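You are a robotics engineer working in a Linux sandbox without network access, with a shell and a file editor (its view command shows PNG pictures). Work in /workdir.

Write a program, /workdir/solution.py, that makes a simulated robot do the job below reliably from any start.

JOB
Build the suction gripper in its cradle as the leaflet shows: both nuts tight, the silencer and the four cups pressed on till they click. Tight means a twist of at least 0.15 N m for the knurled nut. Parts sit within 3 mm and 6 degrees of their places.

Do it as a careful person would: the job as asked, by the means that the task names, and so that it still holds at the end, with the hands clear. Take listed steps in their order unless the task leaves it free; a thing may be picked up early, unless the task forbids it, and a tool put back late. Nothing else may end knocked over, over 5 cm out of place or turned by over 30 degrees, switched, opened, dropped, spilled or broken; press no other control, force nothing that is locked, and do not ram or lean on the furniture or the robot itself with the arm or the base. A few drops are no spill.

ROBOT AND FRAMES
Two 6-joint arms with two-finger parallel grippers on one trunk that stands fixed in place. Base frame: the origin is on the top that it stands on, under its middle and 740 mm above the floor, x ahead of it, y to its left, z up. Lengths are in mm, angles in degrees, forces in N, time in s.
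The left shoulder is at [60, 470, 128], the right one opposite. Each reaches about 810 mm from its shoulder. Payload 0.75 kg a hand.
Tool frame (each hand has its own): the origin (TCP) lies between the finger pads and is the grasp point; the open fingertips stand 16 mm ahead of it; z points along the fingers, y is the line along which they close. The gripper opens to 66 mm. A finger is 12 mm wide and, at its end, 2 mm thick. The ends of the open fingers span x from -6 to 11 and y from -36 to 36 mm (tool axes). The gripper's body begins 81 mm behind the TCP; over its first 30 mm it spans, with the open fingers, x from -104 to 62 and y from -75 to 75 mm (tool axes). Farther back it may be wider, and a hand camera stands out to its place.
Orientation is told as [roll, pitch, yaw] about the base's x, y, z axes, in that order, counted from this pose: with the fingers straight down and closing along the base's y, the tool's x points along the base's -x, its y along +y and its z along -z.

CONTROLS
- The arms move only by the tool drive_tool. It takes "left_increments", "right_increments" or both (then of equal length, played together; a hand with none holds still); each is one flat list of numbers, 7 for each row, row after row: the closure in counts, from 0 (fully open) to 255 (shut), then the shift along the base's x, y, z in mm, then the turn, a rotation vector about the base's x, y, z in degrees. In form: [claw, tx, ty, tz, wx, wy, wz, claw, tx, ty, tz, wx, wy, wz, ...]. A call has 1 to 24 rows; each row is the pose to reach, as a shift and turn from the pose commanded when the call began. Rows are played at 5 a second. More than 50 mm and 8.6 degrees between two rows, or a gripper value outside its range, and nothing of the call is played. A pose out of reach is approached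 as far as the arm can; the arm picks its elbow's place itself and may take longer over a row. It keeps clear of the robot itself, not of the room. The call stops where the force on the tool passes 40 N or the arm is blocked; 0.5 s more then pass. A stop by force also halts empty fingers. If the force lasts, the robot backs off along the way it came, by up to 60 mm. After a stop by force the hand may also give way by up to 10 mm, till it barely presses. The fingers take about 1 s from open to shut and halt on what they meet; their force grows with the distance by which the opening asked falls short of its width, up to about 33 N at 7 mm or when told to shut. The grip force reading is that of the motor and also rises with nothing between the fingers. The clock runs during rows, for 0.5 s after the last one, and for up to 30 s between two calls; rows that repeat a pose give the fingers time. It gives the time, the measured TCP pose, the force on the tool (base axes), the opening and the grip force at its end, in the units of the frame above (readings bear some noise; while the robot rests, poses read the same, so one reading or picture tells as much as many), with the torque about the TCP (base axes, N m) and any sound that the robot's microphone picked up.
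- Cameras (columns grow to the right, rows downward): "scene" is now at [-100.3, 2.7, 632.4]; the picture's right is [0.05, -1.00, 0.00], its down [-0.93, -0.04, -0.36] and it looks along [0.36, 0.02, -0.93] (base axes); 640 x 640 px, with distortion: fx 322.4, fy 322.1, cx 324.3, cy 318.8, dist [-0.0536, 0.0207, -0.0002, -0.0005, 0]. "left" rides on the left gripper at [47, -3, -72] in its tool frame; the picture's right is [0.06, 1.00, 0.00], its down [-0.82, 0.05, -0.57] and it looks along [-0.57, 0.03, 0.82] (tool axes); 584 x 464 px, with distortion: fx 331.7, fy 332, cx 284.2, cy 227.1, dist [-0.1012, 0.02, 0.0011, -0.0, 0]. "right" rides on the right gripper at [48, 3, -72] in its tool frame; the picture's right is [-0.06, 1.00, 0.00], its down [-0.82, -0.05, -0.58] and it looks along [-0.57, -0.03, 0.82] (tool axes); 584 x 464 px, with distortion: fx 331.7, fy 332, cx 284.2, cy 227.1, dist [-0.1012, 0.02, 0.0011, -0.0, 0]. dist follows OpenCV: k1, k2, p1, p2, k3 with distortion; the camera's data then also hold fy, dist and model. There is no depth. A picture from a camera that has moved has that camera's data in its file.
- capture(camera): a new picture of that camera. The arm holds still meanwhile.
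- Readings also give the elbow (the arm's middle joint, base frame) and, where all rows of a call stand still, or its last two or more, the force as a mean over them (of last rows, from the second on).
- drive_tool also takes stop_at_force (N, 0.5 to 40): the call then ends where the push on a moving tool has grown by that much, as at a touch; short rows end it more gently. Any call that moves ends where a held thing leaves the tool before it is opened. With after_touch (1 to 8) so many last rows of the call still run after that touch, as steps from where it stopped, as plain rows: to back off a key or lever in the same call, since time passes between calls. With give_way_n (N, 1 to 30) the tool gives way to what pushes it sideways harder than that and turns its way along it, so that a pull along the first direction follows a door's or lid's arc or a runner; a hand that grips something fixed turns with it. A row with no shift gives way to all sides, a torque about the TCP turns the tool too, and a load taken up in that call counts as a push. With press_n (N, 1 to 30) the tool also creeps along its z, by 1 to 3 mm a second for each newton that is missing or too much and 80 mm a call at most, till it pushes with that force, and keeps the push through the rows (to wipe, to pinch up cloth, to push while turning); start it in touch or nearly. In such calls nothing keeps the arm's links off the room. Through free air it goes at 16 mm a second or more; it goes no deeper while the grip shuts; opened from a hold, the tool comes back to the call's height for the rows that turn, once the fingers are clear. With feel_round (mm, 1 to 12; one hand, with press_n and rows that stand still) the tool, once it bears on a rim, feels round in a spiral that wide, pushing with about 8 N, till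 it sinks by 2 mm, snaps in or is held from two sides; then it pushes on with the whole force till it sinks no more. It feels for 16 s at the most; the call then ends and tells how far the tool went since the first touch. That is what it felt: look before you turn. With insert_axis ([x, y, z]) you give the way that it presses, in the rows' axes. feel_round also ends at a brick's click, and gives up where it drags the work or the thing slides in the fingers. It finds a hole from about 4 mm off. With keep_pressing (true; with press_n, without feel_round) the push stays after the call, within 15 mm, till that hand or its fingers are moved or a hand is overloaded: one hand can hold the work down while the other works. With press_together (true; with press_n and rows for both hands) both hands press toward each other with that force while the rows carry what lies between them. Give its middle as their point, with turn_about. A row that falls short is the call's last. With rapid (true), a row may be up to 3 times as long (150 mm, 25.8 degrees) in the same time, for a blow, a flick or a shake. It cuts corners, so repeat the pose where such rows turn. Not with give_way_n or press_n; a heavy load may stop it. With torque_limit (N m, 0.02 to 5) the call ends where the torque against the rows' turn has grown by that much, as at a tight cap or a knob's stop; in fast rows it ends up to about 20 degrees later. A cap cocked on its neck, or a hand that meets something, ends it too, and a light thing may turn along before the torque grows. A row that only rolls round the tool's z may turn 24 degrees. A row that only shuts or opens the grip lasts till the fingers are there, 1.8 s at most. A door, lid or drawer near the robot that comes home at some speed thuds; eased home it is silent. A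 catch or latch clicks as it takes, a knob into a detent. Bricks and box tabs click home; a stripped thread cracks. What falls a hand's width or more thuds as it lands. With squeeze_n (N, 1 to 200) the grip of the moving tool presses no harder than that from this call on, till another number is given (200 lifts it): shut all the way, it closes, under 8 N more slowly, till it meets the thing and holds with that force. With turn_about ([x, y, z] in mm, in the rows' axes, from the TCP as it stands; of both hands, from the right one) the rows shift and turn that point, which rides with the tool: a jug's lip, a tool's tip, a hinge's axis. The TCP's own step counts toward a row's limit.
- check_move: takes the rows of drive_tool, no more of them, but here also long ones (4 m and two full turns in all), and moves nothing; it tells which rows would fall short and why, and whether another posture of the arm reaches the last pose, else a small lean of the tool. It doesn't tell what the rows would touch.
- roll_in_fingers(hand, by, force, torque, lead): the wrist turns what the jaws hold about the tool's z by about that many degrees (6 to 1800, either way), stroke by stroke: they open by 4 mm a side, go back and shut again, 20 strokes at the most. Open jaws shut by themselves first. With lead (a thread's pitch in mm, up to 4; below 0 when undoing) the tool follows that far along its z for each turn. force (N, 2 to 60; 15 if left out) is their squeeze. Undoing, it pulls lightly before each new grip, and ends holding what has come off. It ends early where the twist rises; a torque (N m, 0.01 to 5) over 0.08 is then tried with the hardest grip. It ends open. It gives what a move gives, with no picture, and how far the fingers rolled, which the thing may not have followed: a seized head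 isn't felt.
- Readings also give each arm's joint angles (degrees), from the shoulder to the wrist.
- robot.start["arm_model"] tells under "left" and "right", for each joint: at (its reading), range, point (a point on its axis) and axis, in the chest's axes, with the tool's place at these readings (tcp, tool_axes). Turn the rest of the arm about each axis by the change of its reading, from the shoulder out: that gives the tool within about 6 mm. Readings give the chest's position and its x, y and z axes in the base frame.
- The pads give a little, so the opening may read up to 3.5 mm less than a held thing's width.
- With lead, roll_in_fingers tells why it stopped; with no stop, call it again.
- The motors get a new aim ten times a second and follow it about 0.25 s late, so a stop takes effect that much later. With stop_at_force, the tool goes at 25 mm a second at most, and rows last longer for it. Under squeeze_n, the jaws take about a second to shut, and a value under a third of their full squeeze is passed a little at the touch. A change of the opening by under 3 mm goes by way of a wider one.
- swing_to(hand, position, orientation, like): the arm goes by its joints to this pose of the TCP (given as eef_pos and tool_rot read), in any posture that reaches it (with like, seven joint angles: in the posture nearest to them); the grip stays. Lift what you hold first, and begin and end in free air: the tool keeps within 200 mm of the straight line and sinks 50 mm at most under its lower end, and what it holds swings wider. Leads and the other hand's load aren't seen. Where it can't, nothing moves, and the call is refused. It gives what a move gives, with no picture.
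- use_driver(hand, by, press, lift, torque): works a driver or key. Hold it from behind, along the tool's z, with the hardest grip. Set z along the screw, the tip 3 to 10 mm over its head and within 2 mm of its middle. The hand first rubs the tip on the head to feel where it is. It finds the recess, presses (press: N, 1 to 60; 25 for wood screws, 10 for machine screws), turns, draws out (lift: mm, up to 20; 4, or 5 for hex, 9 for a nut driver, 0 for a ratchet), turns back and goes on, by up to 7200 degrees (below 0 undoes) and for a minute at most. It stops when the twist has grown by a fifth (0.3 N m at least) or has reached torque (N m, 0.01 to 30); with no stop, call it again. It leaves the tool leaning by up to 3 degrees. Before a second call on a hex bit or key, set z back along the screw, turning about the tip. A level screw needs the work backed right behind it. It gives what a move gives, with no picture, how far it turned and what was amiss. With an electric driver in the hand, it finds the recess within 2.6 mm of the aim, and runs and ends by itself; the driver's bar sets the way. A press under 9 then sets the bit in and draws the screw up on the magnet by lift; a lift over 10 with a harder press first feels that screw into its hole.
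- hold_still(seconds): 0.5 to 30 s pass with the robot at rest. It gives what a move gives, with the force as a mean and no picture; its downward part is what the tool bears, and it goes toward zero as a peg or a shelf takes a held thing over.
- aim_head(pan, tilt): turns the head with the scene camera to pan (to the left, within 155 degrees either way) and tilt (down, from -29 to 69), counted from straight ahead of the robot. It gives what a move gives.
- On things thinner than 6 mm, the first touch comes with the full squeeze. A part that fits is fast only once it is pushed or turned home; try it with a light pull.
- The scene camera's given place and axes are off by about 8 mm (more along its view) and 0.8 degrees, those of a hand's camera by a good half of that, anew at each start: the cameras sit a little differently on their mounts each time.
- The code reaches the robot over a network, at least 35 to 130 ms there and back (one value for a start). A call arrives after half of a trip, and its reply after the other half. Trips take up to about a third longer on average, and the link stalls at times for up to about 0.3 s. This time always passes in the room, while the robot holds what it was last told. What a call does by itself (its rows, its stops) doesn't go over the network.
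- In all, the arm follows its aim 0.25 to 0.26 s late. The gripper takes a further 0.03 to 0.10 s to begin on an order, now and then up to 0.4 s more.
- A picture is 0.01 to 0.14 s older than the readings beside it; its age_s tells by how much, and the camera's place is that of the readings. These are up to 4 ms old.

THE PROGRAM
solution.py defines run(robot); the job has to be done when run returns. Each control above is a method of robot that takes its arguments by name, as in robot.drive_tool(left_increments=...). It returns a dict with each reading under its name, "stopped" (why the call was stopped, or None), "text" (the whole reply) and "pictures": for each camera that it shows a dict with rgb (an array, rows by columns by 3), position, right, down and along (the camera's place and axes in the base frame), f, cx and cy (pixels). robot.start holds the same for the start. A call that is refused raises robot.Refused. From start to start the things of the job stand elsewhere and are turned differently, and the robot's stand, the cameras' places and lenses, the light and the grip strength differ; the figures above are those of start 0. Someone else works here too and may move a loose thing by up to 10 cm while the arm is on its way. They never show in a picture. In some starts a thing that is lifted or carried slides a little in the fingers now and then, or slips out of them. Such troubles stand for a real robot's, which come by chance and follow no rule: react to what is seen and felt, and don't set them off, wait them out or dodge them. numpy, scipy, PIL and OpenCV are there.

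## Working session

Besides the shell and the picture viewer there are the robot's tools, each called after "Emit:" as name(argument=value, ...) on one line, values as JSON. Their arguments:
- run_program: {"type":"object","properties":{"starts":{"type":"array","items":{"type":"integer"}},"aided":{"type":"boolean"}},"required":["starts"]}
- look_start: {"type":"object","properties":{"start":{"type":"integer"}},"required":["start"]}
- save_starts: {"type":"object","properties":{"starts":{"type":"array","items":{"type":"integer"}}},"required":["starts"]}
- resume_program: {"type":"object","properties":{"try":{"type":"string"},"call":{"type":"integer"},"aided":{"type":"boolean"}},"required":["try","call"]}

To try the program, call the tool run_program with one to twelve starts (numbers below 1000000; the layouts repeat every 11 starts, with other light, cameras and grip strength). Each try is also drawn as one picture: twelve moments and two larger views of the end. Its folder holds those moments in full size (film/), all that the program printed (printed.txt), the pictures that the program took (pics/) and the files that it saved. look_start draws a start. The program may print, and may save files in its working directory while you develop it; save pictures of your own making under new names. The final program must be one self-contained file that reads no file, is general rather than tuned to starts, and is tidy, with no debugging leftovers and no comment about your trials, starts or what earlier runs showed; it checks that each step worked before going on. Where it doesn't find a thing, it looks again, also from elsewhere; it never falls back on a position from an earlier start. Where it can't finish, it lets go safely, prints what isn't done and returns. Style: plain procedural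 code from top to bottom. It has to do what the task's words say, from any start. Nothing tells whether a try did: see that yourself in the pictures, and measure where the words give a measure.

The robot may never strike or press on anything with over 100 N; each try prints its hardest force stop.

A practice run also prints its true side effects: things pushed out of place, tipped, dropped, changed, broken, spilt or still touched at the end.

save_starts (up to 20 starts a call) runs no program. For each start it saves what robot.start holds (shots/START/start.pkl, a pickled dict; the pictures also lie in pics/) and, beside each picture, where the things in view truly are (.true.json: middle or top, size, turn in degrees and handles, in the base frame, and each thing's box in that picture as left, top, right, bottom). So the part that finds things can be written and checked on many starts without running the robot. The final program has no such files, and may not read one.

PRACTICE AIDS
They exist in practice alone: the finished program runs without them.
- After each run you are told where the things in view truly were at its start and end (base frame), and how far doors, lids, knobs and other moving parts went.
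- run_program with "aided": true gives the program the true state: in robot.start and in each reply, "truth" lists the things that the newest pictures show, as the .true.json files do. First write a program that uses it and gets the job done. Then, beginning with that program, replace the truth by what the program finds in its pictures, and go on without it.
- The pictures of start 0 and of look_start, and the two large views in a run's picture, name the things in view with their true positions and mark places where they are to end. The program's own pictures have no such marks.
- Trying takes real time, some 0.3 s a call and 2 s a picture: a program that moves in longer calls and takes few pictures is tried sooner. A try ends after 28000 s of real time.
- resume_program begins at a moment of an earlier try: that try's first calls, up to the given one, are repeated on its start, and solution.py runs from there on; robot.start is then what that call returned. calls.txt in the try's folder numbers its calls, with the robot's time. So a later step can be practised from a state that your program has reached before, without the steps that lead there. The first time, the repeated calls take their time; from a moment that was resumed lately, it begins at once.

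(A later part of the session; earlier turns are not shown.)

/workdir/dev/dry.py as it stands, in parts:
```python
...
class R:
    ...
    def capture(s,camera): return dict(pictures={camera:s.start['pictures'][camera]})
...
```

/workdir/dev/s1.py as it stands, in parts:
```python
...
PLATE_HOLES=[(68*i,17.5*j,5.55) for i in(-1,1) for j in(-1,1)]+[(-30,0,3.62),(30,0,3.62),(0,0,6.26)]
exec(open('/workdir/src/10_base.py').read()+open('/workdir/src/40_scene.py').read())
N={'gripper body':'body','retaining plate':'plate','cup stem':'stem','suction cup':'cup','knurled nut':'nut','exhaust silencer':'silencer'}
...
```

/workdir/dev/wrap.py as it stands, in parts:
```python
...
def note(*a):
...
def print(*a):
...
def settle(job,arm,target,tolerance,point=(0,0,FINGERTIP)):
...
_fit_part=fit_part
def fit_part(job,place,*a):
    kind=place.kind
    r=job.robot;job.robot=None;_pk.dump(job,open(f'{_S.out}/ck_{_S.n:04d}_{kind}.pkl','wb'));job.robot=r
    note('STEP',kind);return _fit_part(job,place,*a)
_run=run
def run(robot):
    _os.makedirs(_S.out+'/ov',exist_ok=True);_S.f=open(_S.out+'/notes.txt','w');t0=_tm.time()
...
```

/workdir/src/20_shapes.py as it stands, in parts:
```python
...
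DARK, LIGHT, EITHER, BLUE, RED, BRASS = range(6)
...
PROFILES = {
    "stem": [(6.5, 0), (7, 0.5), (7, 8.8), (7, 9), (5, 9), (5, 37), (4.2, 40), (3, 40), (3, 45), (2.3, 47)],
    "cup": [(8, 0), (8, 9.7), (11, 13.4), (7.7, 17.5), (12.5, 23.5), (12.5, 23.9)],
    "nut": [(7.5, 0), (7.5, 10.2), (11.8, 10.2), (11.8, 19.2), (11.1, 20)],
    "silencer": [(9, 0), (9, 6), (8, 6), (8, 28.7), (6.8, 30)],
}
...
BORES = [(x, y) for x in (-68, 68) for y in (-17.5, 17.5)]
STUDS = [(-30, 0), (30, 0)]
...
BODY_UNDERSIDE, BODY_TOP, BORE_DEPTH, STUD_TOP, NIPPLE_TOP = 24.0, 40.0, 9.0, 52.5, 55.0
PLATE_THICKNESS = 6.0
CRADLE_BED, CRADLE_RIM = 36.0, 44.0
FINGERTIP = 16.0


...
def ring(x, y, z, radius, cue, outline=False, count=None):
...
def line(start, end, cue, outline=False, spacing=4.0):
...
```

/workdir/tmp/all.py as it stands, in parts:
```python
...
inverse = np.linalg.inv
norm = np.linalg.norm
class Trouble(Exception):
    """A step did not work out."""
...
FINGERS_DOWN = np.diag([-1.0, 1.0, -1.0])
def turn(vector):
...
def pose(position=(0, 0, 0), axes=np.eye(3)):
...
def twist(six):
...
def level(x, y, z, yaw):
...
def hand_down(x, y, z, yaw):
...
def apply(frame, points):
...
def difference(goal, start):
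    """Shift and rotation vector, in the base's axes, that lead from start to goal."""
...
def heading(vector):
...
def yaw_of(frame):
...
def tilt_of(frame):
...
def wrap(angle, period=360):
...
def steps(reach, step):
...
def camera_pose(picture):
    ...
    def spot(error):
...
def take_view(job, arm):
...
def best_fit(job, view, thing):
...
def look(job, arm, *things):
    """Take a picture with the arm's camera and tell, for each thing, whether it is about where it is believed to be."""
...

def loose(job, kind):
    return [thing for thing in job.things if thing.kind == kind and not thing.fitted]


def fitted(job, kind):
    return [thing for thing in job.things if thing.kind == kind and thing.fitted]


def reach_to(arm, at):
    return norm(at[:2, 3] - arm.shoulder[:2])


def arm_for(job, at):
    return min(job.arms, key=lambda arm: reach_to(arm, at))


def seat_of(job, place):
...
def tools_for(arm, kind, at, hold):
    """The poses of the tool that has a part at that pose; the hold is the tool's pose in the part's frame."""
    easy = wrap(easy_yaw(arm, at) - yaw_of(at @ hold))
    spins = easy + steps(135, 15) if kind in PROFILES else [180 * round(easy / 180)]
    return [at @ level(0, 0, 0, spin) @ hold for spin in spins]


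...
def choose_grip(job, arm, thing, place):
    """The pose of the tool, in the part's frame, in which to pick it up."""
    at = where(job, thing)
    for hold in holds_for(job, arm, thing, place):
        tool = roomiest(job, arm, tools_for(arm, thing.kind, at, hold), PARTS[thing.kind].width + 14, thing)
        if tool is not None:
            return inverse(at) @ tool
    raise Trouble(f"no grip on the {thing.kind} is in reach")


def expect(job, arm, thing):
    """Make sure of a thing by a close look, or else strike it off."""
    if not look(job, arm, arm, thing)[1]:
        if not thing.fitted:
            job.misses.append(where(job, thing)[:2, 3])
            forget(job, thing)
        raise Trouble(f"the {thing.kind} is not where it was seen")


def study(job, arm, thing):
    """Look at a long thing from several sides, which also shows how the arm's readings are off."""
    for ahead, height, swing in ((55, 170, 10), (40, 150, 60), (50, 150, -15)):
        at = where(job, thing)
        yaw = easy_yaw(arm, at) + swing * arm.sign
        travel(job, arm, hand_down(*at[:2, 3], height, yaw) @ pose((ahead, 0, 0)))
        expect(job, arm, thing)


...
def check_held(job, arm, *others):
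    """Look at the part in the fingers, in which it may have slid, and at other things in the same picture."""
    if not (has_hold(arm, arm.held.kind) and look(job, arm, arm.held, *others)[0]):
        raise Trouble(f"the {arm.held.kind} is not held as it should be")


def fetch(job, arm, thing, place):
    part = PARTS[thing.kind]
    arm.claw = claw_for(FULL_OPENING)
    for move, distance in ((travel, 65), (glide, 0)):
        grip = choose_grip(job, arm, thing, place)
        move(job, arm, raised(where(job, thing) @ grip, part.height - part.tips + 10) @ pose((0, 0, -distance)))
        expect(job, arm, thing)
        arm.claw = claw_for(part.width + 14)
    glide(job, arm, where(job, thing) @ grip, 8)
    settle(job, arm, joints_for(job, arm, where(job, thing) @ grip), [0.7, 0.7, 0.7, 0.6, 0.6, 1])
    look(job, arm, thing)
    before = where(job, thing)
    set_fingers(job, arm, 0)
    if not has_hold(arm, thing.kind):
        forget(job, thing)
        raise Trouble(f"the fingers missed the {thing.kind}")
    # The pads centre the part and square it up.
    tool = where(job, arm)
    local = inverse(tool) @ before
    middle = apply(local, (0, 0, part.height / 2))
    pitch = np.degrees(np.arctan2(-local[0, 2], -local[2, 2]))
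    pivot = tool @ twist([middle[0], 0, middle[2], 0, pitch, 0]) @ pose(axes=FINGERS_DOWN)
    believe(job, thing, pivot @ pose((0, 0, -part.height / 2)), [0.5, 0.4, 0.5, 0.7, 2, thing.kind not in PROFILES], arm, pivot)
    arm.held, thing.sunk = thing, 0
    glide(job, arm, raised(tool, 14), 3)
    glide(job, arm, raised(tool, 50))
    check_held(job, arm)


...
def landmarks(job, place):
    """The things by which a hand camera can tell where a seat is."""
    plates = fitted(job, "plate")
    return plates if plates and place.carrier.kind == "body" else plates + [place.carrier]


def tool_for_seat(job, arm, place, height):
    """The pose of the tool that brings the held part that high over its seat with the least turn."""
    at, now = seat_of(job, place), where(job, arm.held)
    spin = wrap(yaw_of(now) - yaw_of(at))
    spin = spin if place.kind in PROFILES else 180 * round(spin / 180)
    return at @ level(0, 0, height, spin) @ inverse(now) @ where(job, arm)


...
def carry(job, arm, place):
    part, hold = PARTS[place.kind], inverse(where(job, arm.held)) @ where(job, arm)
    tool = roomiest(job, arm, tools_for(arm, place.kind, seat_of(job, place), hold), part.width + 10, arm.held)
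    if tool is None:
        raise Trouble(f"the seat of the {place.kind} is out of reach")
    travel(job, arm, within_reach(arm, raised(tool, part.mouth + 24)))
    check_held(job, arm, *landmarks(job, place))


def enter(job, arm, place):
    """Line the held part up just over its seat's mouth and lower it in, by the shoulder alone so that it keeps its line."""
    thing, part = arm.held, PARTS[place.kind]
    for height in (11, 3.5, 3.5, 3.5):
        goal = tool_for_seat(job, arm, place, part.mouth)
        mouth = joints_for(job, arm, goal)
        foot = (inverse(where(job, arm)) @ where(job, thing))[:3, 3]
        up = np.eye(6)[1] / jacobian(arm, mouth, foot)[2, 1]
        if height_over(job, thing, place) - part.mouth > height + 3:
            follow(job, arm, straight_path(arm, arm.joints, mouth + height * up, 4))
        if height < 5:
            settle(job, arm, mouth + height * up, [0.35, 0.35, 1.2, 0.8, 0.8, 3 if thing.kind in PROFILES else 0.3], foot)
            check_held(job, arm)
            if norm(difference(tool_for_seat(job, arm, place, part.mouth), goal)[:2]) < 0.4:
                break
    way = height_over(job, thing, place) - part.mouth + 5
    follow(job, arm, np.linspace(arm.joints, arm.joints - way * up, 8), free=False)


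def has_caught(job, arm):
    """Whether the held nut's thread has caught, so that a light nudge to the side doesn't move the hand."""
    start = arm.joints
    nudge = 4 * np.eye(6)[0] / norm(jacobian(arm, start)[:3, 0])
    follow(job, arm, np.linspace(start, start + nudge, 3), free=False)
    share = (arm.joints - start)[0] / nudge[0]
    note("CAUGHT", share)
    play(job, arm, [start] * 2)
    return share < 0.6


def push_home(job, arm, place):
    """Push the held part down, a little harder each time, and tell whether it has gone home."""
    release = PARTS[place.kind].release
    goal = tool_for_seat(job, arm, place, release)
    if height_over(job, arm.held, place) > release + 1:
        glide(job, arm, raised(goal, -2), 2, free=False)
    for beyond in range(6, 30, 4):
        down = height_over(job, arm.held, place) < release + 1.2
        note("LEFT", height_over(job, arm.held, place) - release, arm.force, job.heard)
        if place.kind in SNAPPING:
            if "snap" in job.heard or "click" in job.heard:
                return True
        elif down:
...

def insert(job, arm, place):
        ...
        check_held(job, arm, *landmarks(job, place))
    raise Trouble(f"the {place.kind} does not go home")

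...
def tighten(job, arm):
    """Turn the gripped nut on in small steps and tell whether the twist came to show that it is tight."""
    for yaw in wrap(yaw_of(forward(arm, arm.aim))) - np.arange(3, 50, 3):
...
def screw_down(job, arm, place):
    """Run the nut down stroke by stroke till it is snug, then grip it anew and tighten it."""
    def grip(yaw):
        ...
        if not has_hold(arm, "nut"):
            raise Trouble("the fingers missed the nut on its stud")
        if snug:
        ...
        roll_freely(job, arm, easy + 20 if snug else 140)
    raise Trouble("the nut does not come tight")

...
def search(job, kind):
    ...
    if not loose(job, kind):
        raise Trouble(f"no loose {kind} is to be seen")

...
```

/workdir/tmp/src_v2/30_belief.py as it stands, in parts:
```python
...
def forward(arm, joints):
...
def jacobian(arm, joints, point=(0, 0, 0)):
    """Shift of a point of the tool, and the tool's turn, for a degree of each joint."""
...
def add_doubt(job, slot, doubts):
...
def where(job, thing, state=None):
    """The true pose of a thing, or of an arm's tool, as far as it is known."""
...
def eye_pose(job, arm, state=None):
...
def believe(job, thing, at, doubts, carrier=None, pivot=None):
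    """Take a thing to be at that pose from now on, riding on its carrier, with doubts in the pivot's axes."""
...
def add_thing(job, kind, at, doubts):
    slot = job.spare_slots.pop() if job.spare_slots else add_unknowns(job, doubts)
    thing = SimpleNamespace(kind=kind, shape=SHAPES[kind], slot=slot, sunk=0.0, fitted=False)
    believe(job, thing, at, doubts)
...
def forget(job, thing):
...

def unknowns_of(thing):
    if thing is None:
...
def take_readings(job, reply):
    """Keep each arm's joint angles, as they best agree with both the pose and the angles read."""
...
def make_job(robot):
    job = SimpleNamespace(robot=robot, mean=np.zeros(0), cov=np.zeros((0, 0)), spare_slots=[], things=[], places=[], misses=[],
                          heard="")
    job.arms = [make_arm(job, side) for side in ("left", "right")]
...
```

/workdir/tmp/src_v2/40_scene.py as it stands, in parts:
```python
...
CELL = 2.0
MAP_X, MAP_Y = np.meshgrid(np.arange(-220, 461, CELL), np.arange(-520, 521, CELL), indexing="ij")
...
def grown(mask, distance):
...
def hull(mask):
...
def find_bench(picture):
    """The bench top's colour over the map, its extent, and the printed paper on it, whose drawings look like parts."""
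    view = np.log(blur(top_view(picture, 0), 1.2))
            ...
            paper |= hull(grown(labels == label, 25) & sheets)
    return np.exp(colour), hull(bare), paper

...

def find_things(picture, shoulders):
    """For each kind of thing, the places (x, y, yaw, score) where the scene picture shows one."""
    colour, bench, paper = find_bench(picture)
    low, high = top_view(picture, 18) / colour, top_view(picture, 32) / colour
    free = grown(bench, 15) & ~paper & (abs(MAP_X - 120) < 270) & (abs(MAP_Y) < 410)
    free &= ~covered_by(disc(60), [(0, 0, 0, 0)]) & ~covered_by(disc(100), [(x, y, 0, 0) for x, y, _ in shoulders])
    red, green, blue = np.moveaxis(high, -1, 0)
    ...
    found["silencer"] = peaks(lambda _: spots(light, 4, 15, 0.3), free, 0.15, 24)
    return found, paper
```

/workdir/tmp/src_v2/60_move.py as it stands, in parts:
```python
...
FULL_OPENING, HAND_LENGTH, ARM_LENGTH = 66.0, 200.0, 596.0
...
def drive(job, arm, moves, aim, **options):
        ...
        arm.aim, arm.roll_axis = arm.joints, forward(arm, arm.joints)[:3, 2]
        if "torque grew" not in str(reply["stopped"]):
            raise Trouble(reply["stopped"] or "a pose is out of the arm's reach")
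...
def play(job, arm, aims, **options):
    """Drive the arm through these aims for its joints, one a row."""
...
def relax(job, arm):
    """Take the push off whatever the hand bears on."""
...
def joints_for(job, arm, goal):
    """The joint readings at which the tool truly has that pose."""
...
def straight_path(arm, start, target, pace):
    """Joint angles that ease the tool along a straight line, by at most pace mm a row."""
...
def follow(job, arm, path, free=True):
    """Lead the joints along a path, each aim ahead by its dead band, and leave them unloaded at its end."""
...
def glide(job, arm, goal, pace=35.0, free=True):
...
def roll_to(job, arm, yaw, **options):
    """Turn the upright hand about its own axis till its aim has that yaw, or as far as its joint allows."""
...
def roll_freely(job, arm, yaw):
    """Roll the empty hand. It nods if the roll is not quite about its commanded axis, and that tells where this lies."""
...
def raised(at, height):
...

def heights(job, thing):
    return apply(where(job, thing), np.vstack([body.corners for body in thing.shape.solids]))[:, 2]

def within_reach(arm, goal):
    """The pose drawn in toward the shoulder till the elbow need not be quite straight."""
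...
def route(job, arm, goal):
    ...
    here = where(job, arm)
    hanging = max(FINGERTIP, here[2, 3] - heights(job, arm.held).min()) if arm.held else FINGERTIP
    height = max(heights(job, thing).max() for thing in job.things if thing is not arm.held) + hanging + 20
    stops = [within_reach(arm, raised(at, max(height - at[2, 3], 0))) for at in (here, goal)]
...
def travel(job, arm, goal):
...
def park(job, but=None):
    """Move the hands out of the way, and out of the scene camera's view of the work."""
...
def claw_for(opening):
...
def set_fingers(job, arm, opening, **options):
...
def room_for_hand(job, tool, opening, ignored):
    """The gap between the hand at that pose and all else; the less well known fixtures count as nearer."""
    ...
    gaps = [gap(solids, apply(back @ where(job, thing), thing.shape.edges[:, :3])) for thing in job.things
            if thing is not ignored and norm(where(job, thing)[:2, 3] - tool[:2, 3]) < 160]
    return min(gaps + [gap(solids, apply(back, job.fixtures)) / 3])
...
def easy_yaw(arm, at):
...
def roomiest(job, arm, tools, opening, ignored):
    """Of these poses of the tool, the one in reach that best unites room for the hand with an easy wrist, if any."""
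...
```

View /workdir/tmp/a.png

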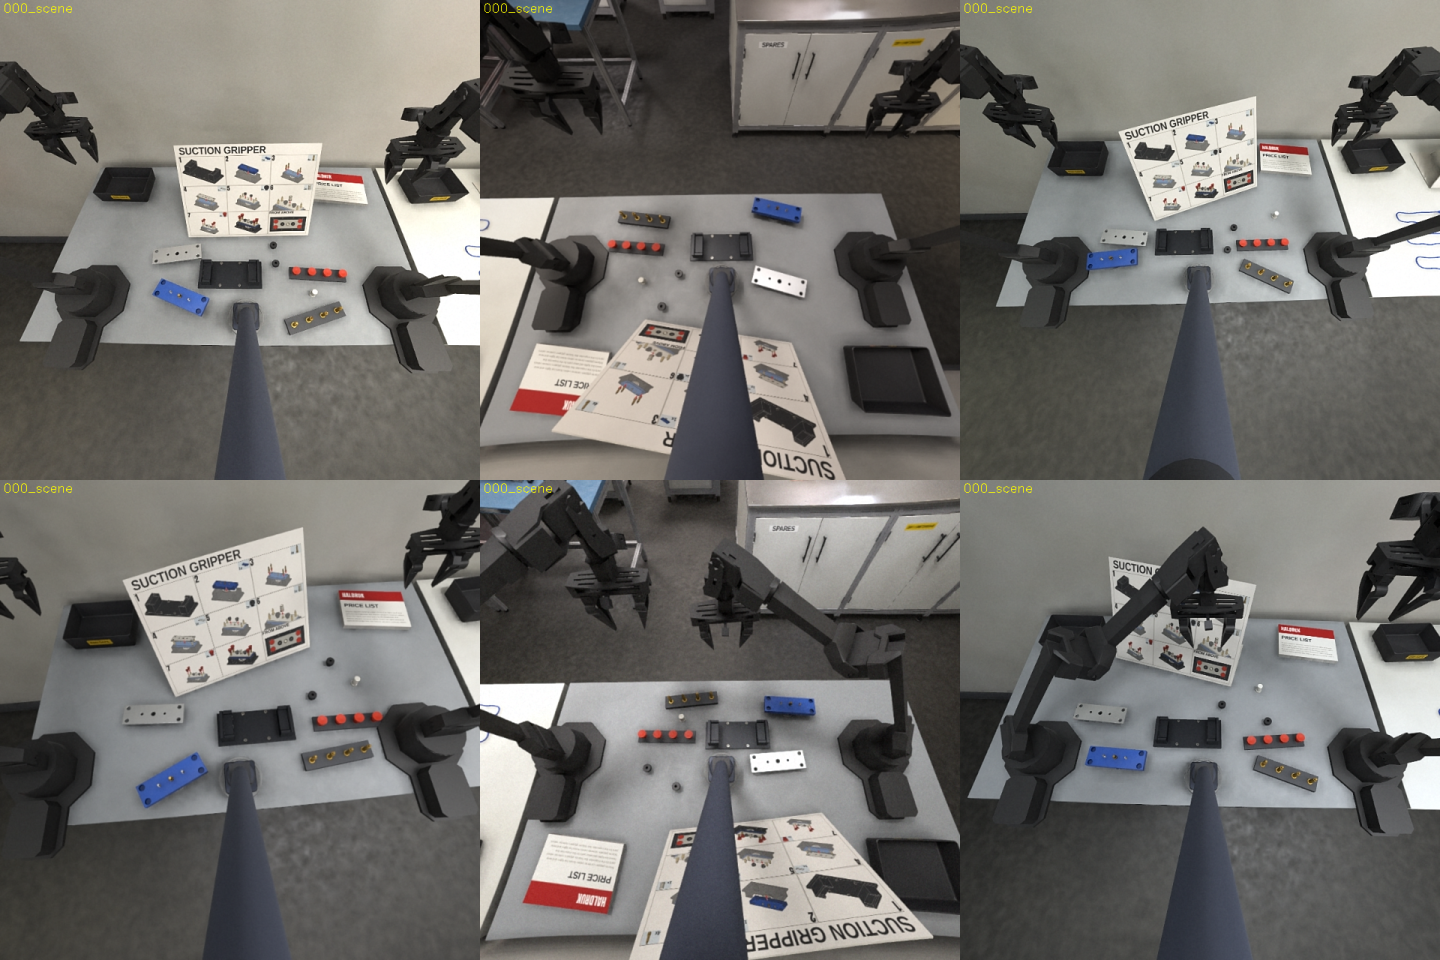

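```bash
cd /workdir && cat > src/45_survey.py <<'P'
# For each kind: how many there are, the height of its foot where it is laid out, and the height of the map it is found on.
STOCK = {"cradle": (1, 0, 18), "body": (1, 0, 32), "plate": (1, 16, 18), "holder": (2, 0, 18), "stem": (4, 6, 32),
         "cup": (4, 8, 32), "nut": (2, 0, 18), "silencer": (1, 0, 32)}


def misses_near(job, spot):
    return sum(norm(miss - spot[:2]) < 25 for miss in job.misses)


def add_sightings(job, kind, found):
    """Add as many of the things found as are unaccounted for; places where a close look showed none come last."""
    count, foot, _ = STOCK[kind]
    count -= sum(thing.kind == kind for thing in job.things)
    lean = 0.6 if kind in ("stem", "cup") else 0.1
    return [add_thing(job, kind, level(x, y, foot, yaw), [3.5, 3.5, 0.15, lean, lean, 0 if kind in PROFILES else 2.5])
            for x, y, yaw, _ in sorted(found[kind], key=lambda spot: misses_near(job, spot))[:count]]


def tie_to_scene_camera(job, picture, thing):
    """Let the place of a thing in the scene picture follow what is known, and will be learnt, of that camera's error."""
    at, height = where(job, thing), STOCK[thing.kind][2]
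    ray = apply(inverse(camera_pose(picture)), [*at[:2, 3], height])
    slopes = np.eye(len(job.mean))
    for index, error in zip(job.scene_slot, np.eye(6)):
        eye = camera_pose(picture) @ twist(error)
        direction = eye[:3, :3] @ ray
        slopes[thing.slot[:2], index] = apply(inverse(at), eye[:3, 3] + direction * (height - eye[2, 3]) / direction[2])[:2]
    job.mean, job.cov = slopes @ job.mean, slopes @ job.cov @ slopes.T


def fixture_points(job, paper):
    """Points on the camera's post, on the arms' bases and on the leaflet, which slopes up from its near edge."""
    points = [ring(-0.16 * z, 0, z, 48 if z < 30 else 28, DARK, count=16)[:, :3] for z in range(0, 400, 20)]
    for arm in job.arms:
        points += [ring(*arm.shoulder[:2], z, 95 if z < 30 else 60, DARK, count=30)[:, :3] for z in range(10, 180, 20)]
    rise = np.minimum(1.4 * ndimage.distance_transform_edt(grown(paper, 10)) * CELL, 270)[::5, ::5]
    points.append(np.stack([MAP_X[::5, ::5], MAP_Y[::5, ::5], rise], -1)[rise > 0])
    return np.vstack(points)


def survey(job, pan):
    """Replace what is known of the loose things, and of the room on the bench, by what the scene camera shows now."""
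    take_readings(job, job.robot.aim_head(pan=pan, tilt=68))
    picture = job.robot.capture(camera="scene")["pictures"]["scene"]
    found, bare, paper = find_things(job, picture)
    for thing in job.things:
        if not thing.fitted and thing.carrier is None:
            forget(job, thing)
    for kind in STOCK:
        for thing in add_sightings(job, kind, found):
            tie_to_scene_camera(job, picture, thing)
    job.fixtures = fixture_points(job, paper)
    job.clear_spots = np.stack([MAP_X, MAP_Y], -1)[::10, ::10][~grown(~bare, 25)[::10, ::10]]


P
python3 - <<'P'
def sub(f,*pairs):
    s=open(f).read()
    for a,b in pairs:
        assert a in s,(f,a);s=s.replace(a,b)
    open(f,'w').write(s)
sub('src/40_scene.py',("return np.exp(colour), hull(bare), paper","return np.exp(colour), bare, paper"),
 ("over the map, its extent, and","over the map, where it is bare, and"),
 ("def find_things(picture, shoulders):","def find_things(job, picture):"),
 ("where the scene picture shows one.","where the picture shows one; also the bare bench and the paper."),
 ("colour, bench, paper = find_bench","colour, bare, paper = find_bench"),("grown(bench, 15)","grown(hull(bare), 15)"),
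 ("[(x, y, 0, 0) for x, y, _ in shoulders]","[(*arm.shoulder[:2], 0, 0) for arm in job.arms]"),("return found, paper","return found, bare, paper"))
sub('src/30_belief.py',("sunk=0.0, fitted=False)","sunk=SUNK.get(kind, 0), fitted=False)"),
 ('heard="")','upset=set(), heard="")'),
 ('''def unknowns_of(''','''def loose(job, kind):
    return [thing for thing in job.things if thing.kind == kind and not thing.fitted]


def fitted(job, kind):
    return [thing for thing in job.things if thing.kind == kind and thing.fitted]


def lose_track(job, kind):
    """The loose things of this kind may have been moved or have fallen, so they have to be found anew."""
    job.upset.add(kind)
    for thing in loose(job, kind):
        forget(job, thing)


def unknowns_of('''))
sub('src/20_shapes.py',("PLATE_THICKNESS = 6.0\n","PLATE_THICKNESS = 6.0\n# How much of a part its holder or its seat hides.\nSUNK = {\"stem\": BORE_DEPTH - 0.25}\n"))
sub('src/60_move.py',('''        if "torque grew" not in''','''        if arm.held and "left the tool" in str(reply["stopped"]):
            lose_track(job, arm.held.kind)
            arm.held = None
        if "torque grew" not in'''),
 ("height = max(heights(job, thing).max() for thing in job.things if thing is not arm.held) + hanging + 20",
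  "height = max([NIPPLE_TOP] + [heights(job, thing).max() for thing in job.things if thing is not arm.held]) + hanging + 20"),
 ("tool[:2, 3]) < 160]","tool[:2, 3]) < 240]"))
P
cat > src/70_task.py <<'P'
# ---------------------------------------------------------------- picking a part up

# For each part, in heights over its foot: its top, the fingertips, and the width that they meet; then, in heights
# over its seat: where it begins to slide on, and where the hand lets go. The fingers reach well down each part, in
# case it slides; for the plate that means letting it run down the stems the last bit.
PARTS = {"body": (55, 25.5, 54, 8, 0), "stem": (47, 15, 10, 9, 0), "plate": (6, -10, 54, 31, 13),
         "nut": (20, 3.5, 24, 8, 6), "silencer": (30, 9, 16, 8, 0), "cup": (24, 9, 24, 7.5, 0)}
PARTS = {kind: SimpleNamespace(**dict(zip(("height", "tips", "width", "mouth", "release"), sizes))) for kind, sizes in PARTS.items()}
TIP_MIDDLE = 3.9
UPRIGHT_REACH = 520.0


def reach_to(arm, at):
    return norm(at[:2, 3] - arm.shoulder[:2])


def arm_for(job, at):
    return min(job.arms, key=lambda arm: reach_to(arm, at))


def make_place(kind, carrier, seat):
    return SimpleNamespace(kind=kind, carrier=carrier, seat=seat, part=None, done=False)


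def seat_of(job, place):
    return where(job, place.carrier) @ place.seat


def tips_at(x, y, z, yaw, lean):
    """The tool's pose with its fingertips at a point, leaning toward its camera's side."""
    return hand_down(x, y, z, yaw) @ twist([0, 0, 0, 0, -lean, 0]) @ pose((-TIP_MIDDLE, 0, -FINGERTIP))


def tools_for(arm, kind, at, hold):
    """The poses of the tool that has a part at that pose; the hold is the tool's pose in the part's frame."""
    easy = wrap(easy_yaw(arm, at) - yaw_of(at @ hold))
    spins = easy + steps(135, 15) if kind in PROFILES else [180 * round(easy / 180)]
    return [at @ level(0, 0, 0, spin) @ hold for spin in spins]


def choose_grip(job, arm, thing, place):
    """The tool's pose, in the part's frame, in which the arm can both pick it up and reach its seat with it."""
    part, at, seat = PARTS[thing.kind], where(job, thing), seat_of(job, place)
    ground = 0 if thing.carrier is None else seat[2, 3]
    for lean in (22, 32) if max(reach_to(arm, seat), reach_to(arm, at)) > UPRIGHT_REACH else (0, -15, 22):
        hold = tips_at(0, 0, max(part.tips, ground + 1.5 - at[2, 3]), 0, lean)
        if roomiest(job, arm, tools_for(arm, thing.kind, seat, hold), FULL_OPENING, thing) is not None:
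            tool = roomiest(job, arm, tools_for(arm, thing.kind, at, hold), part.width + 14, thing)
            if tool is not None:
                return inverse(at) @ tool
    raise Trouble(f"no grip on the {thing.kind} is in reach")


def hover(job, arm, at, height, swing, ahead=0):
    """Bring the open, upright hand to where its camera looks down on a spot from one side."""
    arm.claw = claw_for(FULL_OPENING)
    travel(job, arm, within_reach(arm, hand_down(*at[:2, 3], height, easy_yaw(arm, at) + swing * arm.sign) @ pose((ahead, 0, 0))))


def expect(job, arm, thing):
    """Make sure of a thing by a close look, or else strike it off."""
    if not look(job, arm, arm, thing)[1]:
        job.misses.append(where(job, thing)[:2, 3])
        lose_track(job, thing.kind)
        raise Trouble(f"the {thing.kind} is not where it was seen")


def study(job, arm, thing):
    """Look at a long thing from several sides, which also shows how the arm's readings are off."""
    for height, swing, ahead in ((170, 10, 55), (150, 60, 40), (150, -15, 50)):
        hover(job, arm, where(job, thing), height, swing, ahead)
        expect(job, arm, thing)
    arm.studied = True


def has_hold(arm, kind):
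    return abs(arm.opening - PARTS[kind].width + 1) < 3.5


def check_held(job, arm, *others):
    """Look at the part in the fingers, in which it may have slid, and tell whether the picture shows any of the others."""
    if not has_hold(arm, arm.held.kind):
        raise Trouble(f"the {arm.held.kind} is not held as it should be")
    return any(look(job, arm, arm.held, *others)[1:])


def grasp(job, arm, thing, grip):
    """Lower the open fingers round a part, shut them and lift it."""
    height = PARTS[thing.kind].height
    glide(job, arm, where(job, thing) @ grip, 8)
    settle(job, arm, joints_for(job, arm, where(job, thing) @ grip), [0.7, 0.7, 0.7, 0.6, 0.6, 1])
    look(job, arm, thing)
    before = where(job, thing)
    set_fingers(job, arm, 0)
    if not has_hold(arm, thing.kind):
        lose_track(job, thing.kind)
        raise Trouble(f"the fingers missed the {thing.kind}")
    # The pads centre the part and square it up.
    tool = where(job, arm)
    local = inverse(tool) @ before
    middle = apply(local, (0, 0, height / 2))
    pitch = np.degrees(np.arctan2(-local[0, 2], -local[2, 2]))
    pivot = tool @ twist([middle[0], 0, middle[2], 0, pitch, 0]) @ pose(axes=FINGERS_DOWN)
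    believe(job, thing, pivot @ pose((0, 0, -height / 2)), [0.5, 0.4, 0.5, 0.7, 2, thing.kind not in PROFILES], arm, pivot)
    arm.held, thing.sunk, thing.origin = thing, 0, before
    glide(job, arm, raised(tool, 14), 3)
    glide(job, arm, raised(tool, 50))
    check_held(job, arm)


def fetch(job, arm, thing, place):
    part = PARTS[thing.kind]
    arm.claw = claw_for(FULL_OPENING)
    for move, distance in ((travel, 65), (glide, 0)):
        grip = choose_grip(job, arm, thing, place)
        move(job, arm, raised(where(job, thing) @ grip, part.height - part.tips + 10) @ pose((0, 0, -distance)))
        expect(job, arm, thing)
        arm.claw = claw_for(part.width + 14)
    grasp(job, arm, thing, grip)


# ---------------------------------------------------------------- setting a part on its seat

SNAPPING = ("silencer", "cup")
TIGHT_READING = 0.3


def landmarks(job, place):
    """The things by which a hand camera can tell where a seat is."""
    if place.carrier is None:
        return []
    plates = fitted(job, "plate")
    return plates if plates and place.carrier.kind == "body" else plates + [place.carrier]


def tool_for_seat(job, arm, place, height):
    """The pose of the tool that brings the held part that high over its seat with the least turn."""
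    at, now = seat_of(job, place), where(job, arm.held)
    spin = wrap(yaw_of(now) - yaw_of(at))
    spin = spin if place.kind in PROFILES else 180 * round(spin / 180)
    return at @ level(0, 0, height, spin) @ inverse(now) @ where(job, arm)


def height_over(job, thing, place):
    return (inverse(seat_of(job, place)) @ where(job, thing))[2, 3]


def carry(job, arm, place):
    part, hold = PARTS[place.kind], inverse(where(job, arm.held)) @ where(job, arm)
    tool = roomiest(job, arm, tools_for(arm, place.kind, seat_of(job, place), hold), part.width + 10, arm.held)
    if tool is None:
        raise Trouble(f"the seat of the {place.kind} is out of reach")
    travel(job, arm, within_reach(arm, raised(tool, part.mouth + 24)))
    check_held(job, arm, *landmarks(job, place))


def enter(job, arm, place):
    """Line the held part up just over its seat's mouth and lower it in, by the shoulder alone so that it keeps its line."""
    thing, part = arm.held, PARTS[place.kind]
    for height in (11, 3.5, 3.5, 3.5):
        goal = tool_for_seat(job, arm, place, part.mouth)
        mouth = joints_for(job, arm, goal)
        foot = (inverse(where(job, arm)) @ where(job, thing))[:3, 3]
        up = np.eye(6)[1] / jacobian(arm, mouth, foot)[2, 1]
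        if height_over(job, thing, place) - part.mouth > height + 3:
            follow(job, arm, straight_path(arm, arm.joints, mouth + height * up, 4))
        if height < 5:
            settle(job, arm, mouth + height * up, [0.35, 0.35, 1.2, 0.8, 0.8, 3 if thing.kind in PROFILES else 0.3], foot)
            check_held(job, arm)
            if norm(difference(tool_for_seat(job, arm, place, part.mouth), goal)[:2]) < 0.4:
                break
    way = height_over(job, thing, place) - part.mouth + 5
    follow(job, arm, np.linspace(arm.joints, arm.joints - way * up, 8), free=False)


def has_caught(job, arm):
    """Whether the held nut's thread has caught, so that a light nudge to the side doesn't move the hand."""
    start = arm.joints
    nudge = 4 * np.eye(6)[0] / norm(jacobian(arm, start)[:3, 0])
    follow(job, arm, np.linspace(start, start + nudge, 3), free=False)
    share = (arm.joints - start)[0] / nudge[0]
    play(job, arm, [start] * 2)
    return share < 0.55


def push_home(job, arm, place):
    """Push the held part down, a little harder each time, and tell whether it has gone home."""
    release = PARTS[place.kind].release
    goal = tool_for_seat(job, arm, place, release)
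    if height_over(job, arm.held, place) > release + 1:
        glide(job, arm, raised(goal, -2), 2, free=False)
    for beyond in range(6, 30, 4):
        if place.kind in SNAPPING:
            if "snap" in job.heard or "click" in job.heard:
                return True
        elif height_over(job, arm.held, place) < release + 1.2:
            return place.kind != "nut" or has_caught(job, arm)
        if arm.force[2] > (22 if place.kind in SNAPPING else 10):
            break
        play(job, arm, [joints_for(job, arm, raised(goal, -beyond))] * 3)
    return False


def insert(job, arm, place):
    job.heard = ""
    for _ in range(3):
        enter(job, arm, place)
        if push_home(job, arm, place):
            return
        relax(job, arm)
        check_held(job, arm)
        if push_home(job, arm, place):
            return
        relax(job, arm)
        glide(job, arm, within_reach(arm, tool_for_seat(job, arm, place, PARTS[place.kind].mouth + 24)), 6)
        add_doubt(job, arm.held.slot, [0.5, 0.1, 1, 0.2, 3, 0])
        check_held(job, arm, *landmarks(job, place))
    raise Trouble(f"the {place.kind} does not go home")


def back_off(job, arm):
    glide(job, arm, within_reach(arm, raised(where(job, arm), 45)), 10)


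def let_go(job, arm):
    opening, arm.held = PARTS[arm.held.kind].width + 10, None
    relax(job, arm)
    set_fingers(job, arm, opening)
    back_off(job, arm)


def believe_seated(job, thing, place, height=0.0):
    doubts = [0.4, 0.4, 0.5, 0.5, 0.5, 0 if thing.kind in PROFILES else 0.3]
    believe(job, thing, raised(seat_of(job, place), height), doubts, place.carrier)
    place.part, thing.fitted, thing.sunk = thing, True, SUNK.get(thing.kind, 0)


def tighten(job, arm):
    """Turn the gripped nut on in small steps and tell whether the twist came to show that it is tight."""
    for yaw in wrap(yaw_of(forward(arm, arm.aim))) - np.arange(3, 50, 3):
        roll_to(job, arm, yaw)
        if arm.twist >= TIGHT_READING:
            return True
    return False


def screw_down(job, arm, place):
    """Run the nut down stroke by stroke till it is snug, then grip it anew and tighten it."""
    def grip(yaw):
        return hand_down(*apply(seat_of(job, place), (0, 0, FINGERTIP + 8)), yaw)

    easy = easy_yaw(arm, seat_of(job, place))
    arm.claw = claw_for(PARTS["nut"].width + 12)
    travel(job, arm, raised(grip(easy), 40))
    if not look(job, arm, arm, *landmarks(job, place), place.part)[-1]:
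        inspect(job, arm, place)
    roll_freely(job, arm, -140)
    roll_freely(job, arm, 140)
    glide(job, arm, grip(yaw_of(where(job, arm))), 8)
    snug = False
    for _ in range(20):
        settle(job, arm, joints_for(job, arm, grip(yaw_of(where(job, arm)))), [0.7, 0.7, 1.5, 1, 1, 3])
        set_fingers(job, arm, 0, squeeze_n=200 if snug else 20)
        if not has_hold(arm, "nut"):
            raise Trouble("the fingers missed the nut on its stud")
        if snug:
            tight, snug = tighten(job, arm), False
            relax(job, arm)
        else:
            tight, snug = False, roll_to(job, arm, -140, torque_limit=0.1)
            job.mean[place.part.slot[2]] -= np.clip(height_over(job, place.part, place), 0, 0.6)
            add_doubt(job, place.part.slot, [0, 0, 0.4, 0, 0, 0])
        set_fingers(job, arm, PARTS["nut"].width + 12, squeeze_n=200)
        if tight:
            back_off(job, arm)
            return
        roll_freely(job, arm, easy + 20 if snug else 140)
    raise Trouble("the nut does not come tight")


def inspect(job, arm, place):
    """Make sure by looking that a part is down on its seat. If it is gone, or merely lies there, it is loose again."""
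    thing, place.done = place.part, False
    for swing, doubts in ((0, [0, 0, 2.5, 0, 0, 0]), (50, [1.5, 1.5, 5, 4, 4, 1])):
        hover(job, arm, seat_of(job, place), 150, swing)
        add_doubt(job, thing.slot, doubts)
        seen = look(job, arm, *(mark for mark in landmarks(job, place) if mark is not thing), thing)[-1]
        if seen and height_over(job, thing, place) < 2:
            believe_seated(job, thing, place)
            look(job, arm, thing)
            place.done = True
            return
    if not seen or thing.kind not in ("nut", *SNAPPING):
        place.part, thing.fitted = None, False
    if not seen:
        lose_track(job, thing.kind)
    raise Trouble(f"the {thing.kind} is not down on its seat")


# ---------------------------------------------------------------- when a part has strayed or fallen

LYING_TILTS = {"stem": 94, "cup": 80, "nut": 90, "silencer": 92.5}
WAIST = 18.0


def scout(job, arm, kind):
    """Look for things of a kind with a hand camera, from high over that arm's half of the bench."""
    hover(job, arm, pose((130, 160 * arm.sign, 0)), 280, 0, 100)
    eye = eye_pose(job, arm)
    picture = dict(take_view(job, arm).picture, right=eye[:3, 0], down=eye[:3, 1], along=eye[:3, 2], position=eye[:3, 3])
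    add_sightings(job, kind, find_things(job, picture)[0])


def search(job, kind):
    """The loose things of a kind. If none is known, look from one place after another till one shows."""
    for viewpoint in (0, 40, -40, *job.arms, 0):
        if any(misses_near(job, where(job, thing)[:, 3]) < 2 for thing in loose(job, kind)):
            break
        for thing in loose(job, kind):
            forget(job, thing)
        park(job)
        if isinstance(viewpoint, int):
            survey(job, viewpoint)
        else:
            scout(job, viewpoint, kind)
    if not loose(job, kind):
        raise Trouble(f"no loose {kind} is to be seen")
    return loose(job, kind)


def rest_poses(thing):
    """The poses, about its pivot, in which a part can rest on the bare bench: upright, upside down or on its side."""
    turns = [(0, 0)]
    if thing.kind in PROFILES:
        turns += [(180, 0)] + [(LYING_TILTS[thing.kind], yaw) for yaw in range(0, 360, 20)]
    rests = [level(0, 0, 0, yaw) @ twist([0, 0, 0, 0, tilt, 0]) @ pose((0, 0, -PARTS[thing.kind].height / 2)) for tilt, yaw in turns]
    return [raised(rest, -heights(thing, thing.pivot @ rest).min()) for rest in rests]


def examine(job, arm, thing):
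    """Find out, by looks from two sides, whether a part stands as it was laid out or how else it has come to rest."""
    guesses = [(thing.from_pivot, thing.sunk)] + [(rest, 0) for rest in rest_poses(thing)]
    merits = 0.05 * np.eye(len(guesses))[0]
    add_doubt(job, thing.slot, [6, 6, 0, 0, 0, 7])
    for swing in (-35, 35):
        hover(job, arm, thing.pivot, 100, swing)
        view = take_view(job, arm)
        for index, guess in enumerate(guesses):
            thing.from_pivot, thing.sunk = guess
            merits[index] += best_fit(job, view, thing).merit
    thing.from_pivot, thing.sunk = guesses[merits.argmax()]
    note("EXAMINE", merits.argmax(), merits)
    expect(job, arm, thing)


def clear_spots(job, arm):
    """Spots of bare bench in the arm's easy reach, well away from the camera's post and from all things known."""
    taken = np.vstack([apply(where(job, thing), thing.shape.edges[:, :3]) for thing in job.things if thing is not arm.held])
    spots = [pose((*spot, 0)) for spot in job.clear_spots if norm(taken[:, :2] - spot, axis=1).min() > 35 and norm(spot) > 150]
    return [spot for spot in spots if 210 < reach_to(arm, spot) < 420]


def lay_down(job, arm, lean):
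    """Put the held round part on a clear spot of the bench, with the hand at that lean."""
    thing = arm.held
    tools = [tips_at(*spot[:2, 3], 10, easy_yaw(arm, spot) + swing, lean) for spot in clear_spots(job, arm) for swing in (-40, 0, 40)]
    tool = roomiest(job, arm, tools, PARTS[thing.kind].width + 14, thing)
    if tool is None:
        raise Trouble(f"there is no room to put the {thing.kind} down")
    travel(job, arm, raised(tool, 50))
    check_held(job, arm)
    for height, pace in ((6, 8), (0.5, 2), (0, 2)):
        tool = raised(tool, where(job, arm)[2, 3] - tool[2, 3] + height - heights(thing, where(job, thing)).min())
        glide(job, arm, tool, pace, free=height > 1)
    middle = apply(where(job, thing), (0, 0, PARTS[thing.kind].height / 2))
    believe(job, thing, pose((*middle[:2], 0)), [2, 2, 0.15, 0.1, 0.1, 0])
    job.upset.add(thing.kind)
    let_go(job, arm)


def turn_over(job, arm, thing):
    """Give a fallen part a quarter turn toward upright: take it leaning one way and put it down leaning the other.

    Where the hand can't lean, it only moves the part to a better spot.
    """
    opening = PARTS[thing.kind].width + 12

    def grips(lean):
        at = where(job, thing)
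        x, y, z = apply(at, (0, 0, WAIST))
        advance = (max(z, 9) - 2 - 5 * np.sin(np.radians(lean))) / np.cos(np.radians(lean))
        yaws = easy_yaw(arm, at) + steps(90, 15) if tilt_of(at) > 135 else [heading(-at[:, 2])]
        return [tips_at(x, y, max(z, 9), yaw, lean) @ pose((0, 0, advance)) for yaw in yaws]

    for lean, lean_after, room in ((48, -38, 3), (0, 0, -2)):
        tool = roomiest(job, arm, [tool for tool in grips(lean) if room_for_hand(job, tool, opening, thing) > room], opening, thing)
        if tool is not None:
            arm.claw = claw_for(opening)
            travel(job, arm, raised(tool, 35))
            expect(job, arm, thing)
            tool = min(grips(lean), key=lambda better: norm(difference(better, tool)))
            grasp(job, arm, thing, inverse(where(job, thing)) @ tool)
            lay_down(job, arm, lean_after)
            return
    raise Trouble(f"the fingers can't get at the fallen {thing.kind}")


def stand_up(job, arm, thing):
    for _ in range(5):
        examine(job, arm, thing)
        if tilt_of(where(job, thing)) < 20:
            return
        turn_over(job, arm, thing)
    raise Trouble(f"the {thing.kind} does not stay upright")


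def put_back(job, arm):
    """Set the held part down: a round one on the bare bench, a long one where it came from."""
    thing = arm.held
    if thing.kind in PROFILES:
        axis = (inverse(where(job, arm)) @ where(job, thing))[:3, 2]
        lay_down(job, arm, np.clip(np.degrees(np.arctan2(-axis[0], -axis[2])), -38, 48))
        return
    place = make_place(thing.kind, None, thing.origin)
    carry(job, arm, place)
    glide(job, arm, tool_for_seat(job, arm, place, 0), 3, free=False)
    believe(job, thing, thing.origin, [2, 2, 0.5, 0.5, 0.5, 2])
    let_go(job, arm)


def clear_hands(job):
    """Take the hands off the work, put down what they hold, and move them out of the way."""
    for arm in job.arms:
        if arm.held and not has_hold(arm, arm.held.kind):
            lose_track(job, arm.held.kind)
            arm.held = None
        if where(job, arm)[2, 3] < 145:
            relax(job, arm)
            if not arm.held:
                set_fingers(job, arm, max(arm.opening + 12, 30), squeeze_n=200)
            back_off(job, arm)
        if arm.held:
            put_back(job, arm)
    park(job)


# ---------------------------------------------------------------- the whole job

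# The leaflet's steps: the kind of part, the kind of thing that carries it, and the seats of its foot on that.
STEPS = [("body", "cradle", [(0, 0, CRADLE_BED - BODY_UNDERSIDE)]),
         ("stem", "body", [(x, y, BODY_TOP - BORE_DEPTH) for x, y in BORES]),
         ("plate", "body", [(0, 0, BODY_TOP)]),
         ("nut", "body", [(x, y, BODY_TOP + PLATE_THICKNESS) for x, y in STUDS]),
         ("silencer", "body", [(0, 0, BODY_TOP + PLATE_THICKNESS + 1)]),
         ("cup", "stem", [(0, 0, 39.4)])]
ATTEMPTS = 7


def call_up(job, at, place):
    """The arm nearest to a spot, with the other one out of its way and its readings checked against the work."""
    arm = arm_for(job, at)
    park(job, but=arm)
    if not arm.studied:
        study(job, arm, landmarks(job, place)[0])
    return arm


def find_cradle(job):
    park(job)
    for arm in job.arms:
        look(job, arm, arm)
    body = search(job, "body")[0]
    arm = arm_for(job, where(job, body))
    study(job, arm, body)
    cradle = search(job, "cradle")[0]
    study(job, arm, cradle)
    cradle.fitted = True


def fit_part(job, places):
    """Fill one of these places, the farthest first, and give the arm that did it."""
    place, arm = next((place for place in places if place.part), None), None
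    if place is None:
        things = search(job, places[0].kind)
        arm = call_up(job, where(job, things[0]), places[0])
        thing = max((thing for thing in things if arm_for(job, where(job, thing)) is arm or thing is things[0]),
                    key=lambda thing: reach_to(arm, where(job, thing)))
        place = max(places, key=lambda place: reach_to(arm, seat_of(job, place)))
        if thing.kind in job.upset and thing.carrier is None:
            stand_up(job, arm, thing)
        fetch(job, arm, thing, place)
        carry(job, arm, place)
        insert(job, arm, place)
        believe_seated(job, thing, place, PARTS["nut"].release if thing.kind == "nut" else 0)
        let_go(job, arm)
    if arm is None or place.kind == "nut" and reach_to(arm, seat_of(job, place)) > UPRIGHT_REACH:
        arm = call_up(job, seat_of(job, place), place)
    if place.kind == "nut":
        screw_down(job, arm, place)
    inspect(job, arm, place)
    return arm


def do_step(job, kind, carrier_kind, seats):
    """Fit all parts of a kind, and at last look again at those that a later one may have upset."""
    if not any(place.kind == kind for place in job.places):
        job.places += [make_place(kind, carrier, pose(seat)) for carrier in fitted(job, carrier_kind) for seat in seats]
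    places = [place for place in job.places if place.kind == kind]
    while unfinished := [place for place in places if not place.done]:
        arm = fit_part(job, unfinished)
        for place in places:
            if len(unfinished) == 1 and place is not unfinished[0]:
                inspect(job, arm, place)


def persist(job, action, *arguments):
    """Try an action, clearing the hands after each setback, and tell whether it worked in the end."""
    for attempt in range(ATTEMPTS):
        try:
            if attempt:
                clear_hands(job)
            action(job, *arguments)
            return True
        except (Trouble, job.robot.Refused) as trouble:
            print(f"Setback: {trouble}")
    return False


def build(job):
    if all(persist(job, do_step, *step) for step in STEPS):
        print("The gripper is built.")
    if not persist(job, clear_hands):
        print("Not done: the hands are not clear.")
    for kind, _, _ in STEPS:
        missing = STOCK[kind][0] - sum(place.done for place in job.places if place.kind == kind)
        if missing:
            print(f"Not done: {missing} x {kind} not fitted.")


def run(robot):
    job = make_job(robot)
    persist(job, find_cradle)
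    build(job)




P
python3 - <<'P'
def sub(f,*pairs):
    s=open(f).read()
    for a,b in pairs:
        assert a in s,(f,a);s=s.replace(a,b)
    open(f,'w').write(s)
sub('/workdir/src/60_move.py',('''def heights(job, thing):
    return apply(where(job, thing), np''','''def heights(thing, at):
    return apply(at, np'''),("heights(job, arm.held).min()","heights(arm.held, where(job, arm.held)).min()"),
("    height = max([NIPPLE_TOP] + [heights(job, thing).max() for thing in job.things if thing is not arm.held]) + hanging + 20",
 "    tops = [heights(thing, where(job, thing)).max() for thing in job.things if thing is not arm.held]\n    height = max(tops, default=0) + hanging + 20"))
sub('/workdir/dev/wrap.py',("def fit_part(job,place,*a):\n    kind=place.kind","def fit_part(job,place,*a):\n    kind=place[0].kind"),
("_run=run\n","""_push_home=push_home
def push_home(job,arm,place):
    r=_push_home(job,arm,place);(note if r else print)('PUSH',place.kind,r,height_over(job,arm.held,place)-PARTS[place.kind].release,job.heard);return r
_bs=believe_seated
def believe_seated(job,thing,place,*a):
    if not a: note('INSPECT',thing.kind,height_over(job,thing,place))
    return _bs(job,thing,place,*a)
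_run=run
"""))
P
cat dev/dry.py dev/s1.py
```

```text
# kinematic dry run: finds python errors before a real try
import sys,pickle;sys.path.insert(0,'/workdir')
import solution as S,numpy as np
class R:
    class Refused(Exception): pass
    def __init__(s,n):
        s.start=pickle.load(open(f'/workdir/shots/{n}/start.pkl','rb'));s.o={k:v for k,v in s.start.items() if k not in('pictures','arm_model','truth')};s.o['stopped']=None
        s.j=S.make_job(s)
    def capture(s,camera): return dict(pictures={camera:s.start['pictures'][camera]})
    def roll_in_fingers(s,**k): return dict(s.o,text='',stopped='x')
    def check_move(s,**k): return dict(text='')
    def drive_tool(s,**k):
        for a in s.j.arms:
            if a.side+'_increments' in k:
                T=S.forward(a,a.joints);L=T
                for r in np.reshape(k[a.side+'_increments'],(-1,7)):
                    G=S.pose(T[:3,3]+r[1:4],S.turn(r[4:])@T[:3,:3]);d=S.difference(G,L);L=G
                    assert S.norm(d[:3])<50 and S.norm(d[3:])<(24 if S.norm(d[:3])<1 else 8.6),d
                    a.joints=S.solve_joints(a,G,a.joints)
                s.o.update({a.side+'_eef_pos':G[:3,3].round(1),a.side+'_tool_rot':S.Rotation.from_matrix(G[:3,:3]@S.FINGERS_DOWN).as_euler('xyz',degrees=True).round(1),a.side+'_joint angles':np.insert(a.joints,2,0),a.side+'_width':66*(1-r[0]/255)})
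        return dict(s.o,text='',heard='snap',left_ft_torque=[0,0,.4],right_ft_torque=[0,0,.4],stopped='torque grew' if 'torque_limit' in k and np.random.rand()<.4 else None)
S.recognise=lambda *a,**k:True
S.check_held=lambda *a:None;S.has_hold=S.has_caught=lambda *a:True
S._S.out='/workdir/tmp/dry'
for n in eval(sys.argv[1]): S._S.n=0;S.run(R(n))
import pickle,json,sys
from mont import mont
PLATE_HOLES=[(68*i,17.5*j,5.55) for i in(-1,1) for j in(-1,1)]+[(-30,0,3.62),(30,0,3.62),(0,0,6.26)]
exec(open('/workdir/src/10_base.py').read()+open('/workdir/src/40_scene.py').read())
N={'gripper body':'body','retaining plate':'plate','cup stem':'stem','suction cup':'cup','knurled nut':'nut','exhaust silencer':'silencer'}
ims=[]
for s in eval(sys.argv[1]):
    p=pickle.load(open(f'/workdir/shots/{s}/start.pkl','rb'))['pictures']['scene']
    tr=json.load(open(f'/workdir/shots/{s}/pics/000_scene.true.json'))['things']
    F,paper=find_things(p,[(60,470,128),(60,-470,128)]);txt=f'{s:2d} '
    for n,k in N.items():
        T=np.array([t['centre'][:2] for t in tr if t['name']==n]);d=[norm(T-f[:2],axis=1).min() for f in F[k]]
        good=[f[3] for f,e in zip(F[k],d) if e<32];bad=[f[3] for f,e in zip(F[k],d) if e>=32]
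        if len(good)!=len(T) or max(bad,default=0)>.6*min(good): txt+=f"{k[:3]} {'' if len(good)==len(T) else 'MISS%d '%len(good)}{min(good,default=0):.2f}/{max(bad,default=0):.2f} e{max([e for e in d if e<32],default=0):.0f} "
    if len(txt)>4 or abs(F['cradle'][0][0]-120)>40: print(txt,'cr',[tuple(np.round(f,2).tolist()) for f in F['cradle']][:1],[round(float(f[3]),2) for f in F['cradle'][1:]],[round(float(f[3]),2) for f in F['holder']])
    else: continue
    im=np.clip(top_view(p,20)/find_bench(p)[0]*140,0,255).astype(np.uint8);im[paper&~ndimage.binary_erosion(paper)]=(0,255,0);im=im[::-1,::-1,::-1].copy()
    for k in F:
        for f in F[k]:
            c=(int((520-f[1])/2),int((460-f[0])/2));cv2.circle(im,c,1,(255,0,255),-1);cv2.putText(im,k[:2],(c[0]+3,c[1]-5),0,.35,(0,255,255))
    cv2.putText(im,str(s),(5,15),0,.5,(0,255,255));ims.append(im)
if ims: mont(ims[:6],3,sc=1.15)
```

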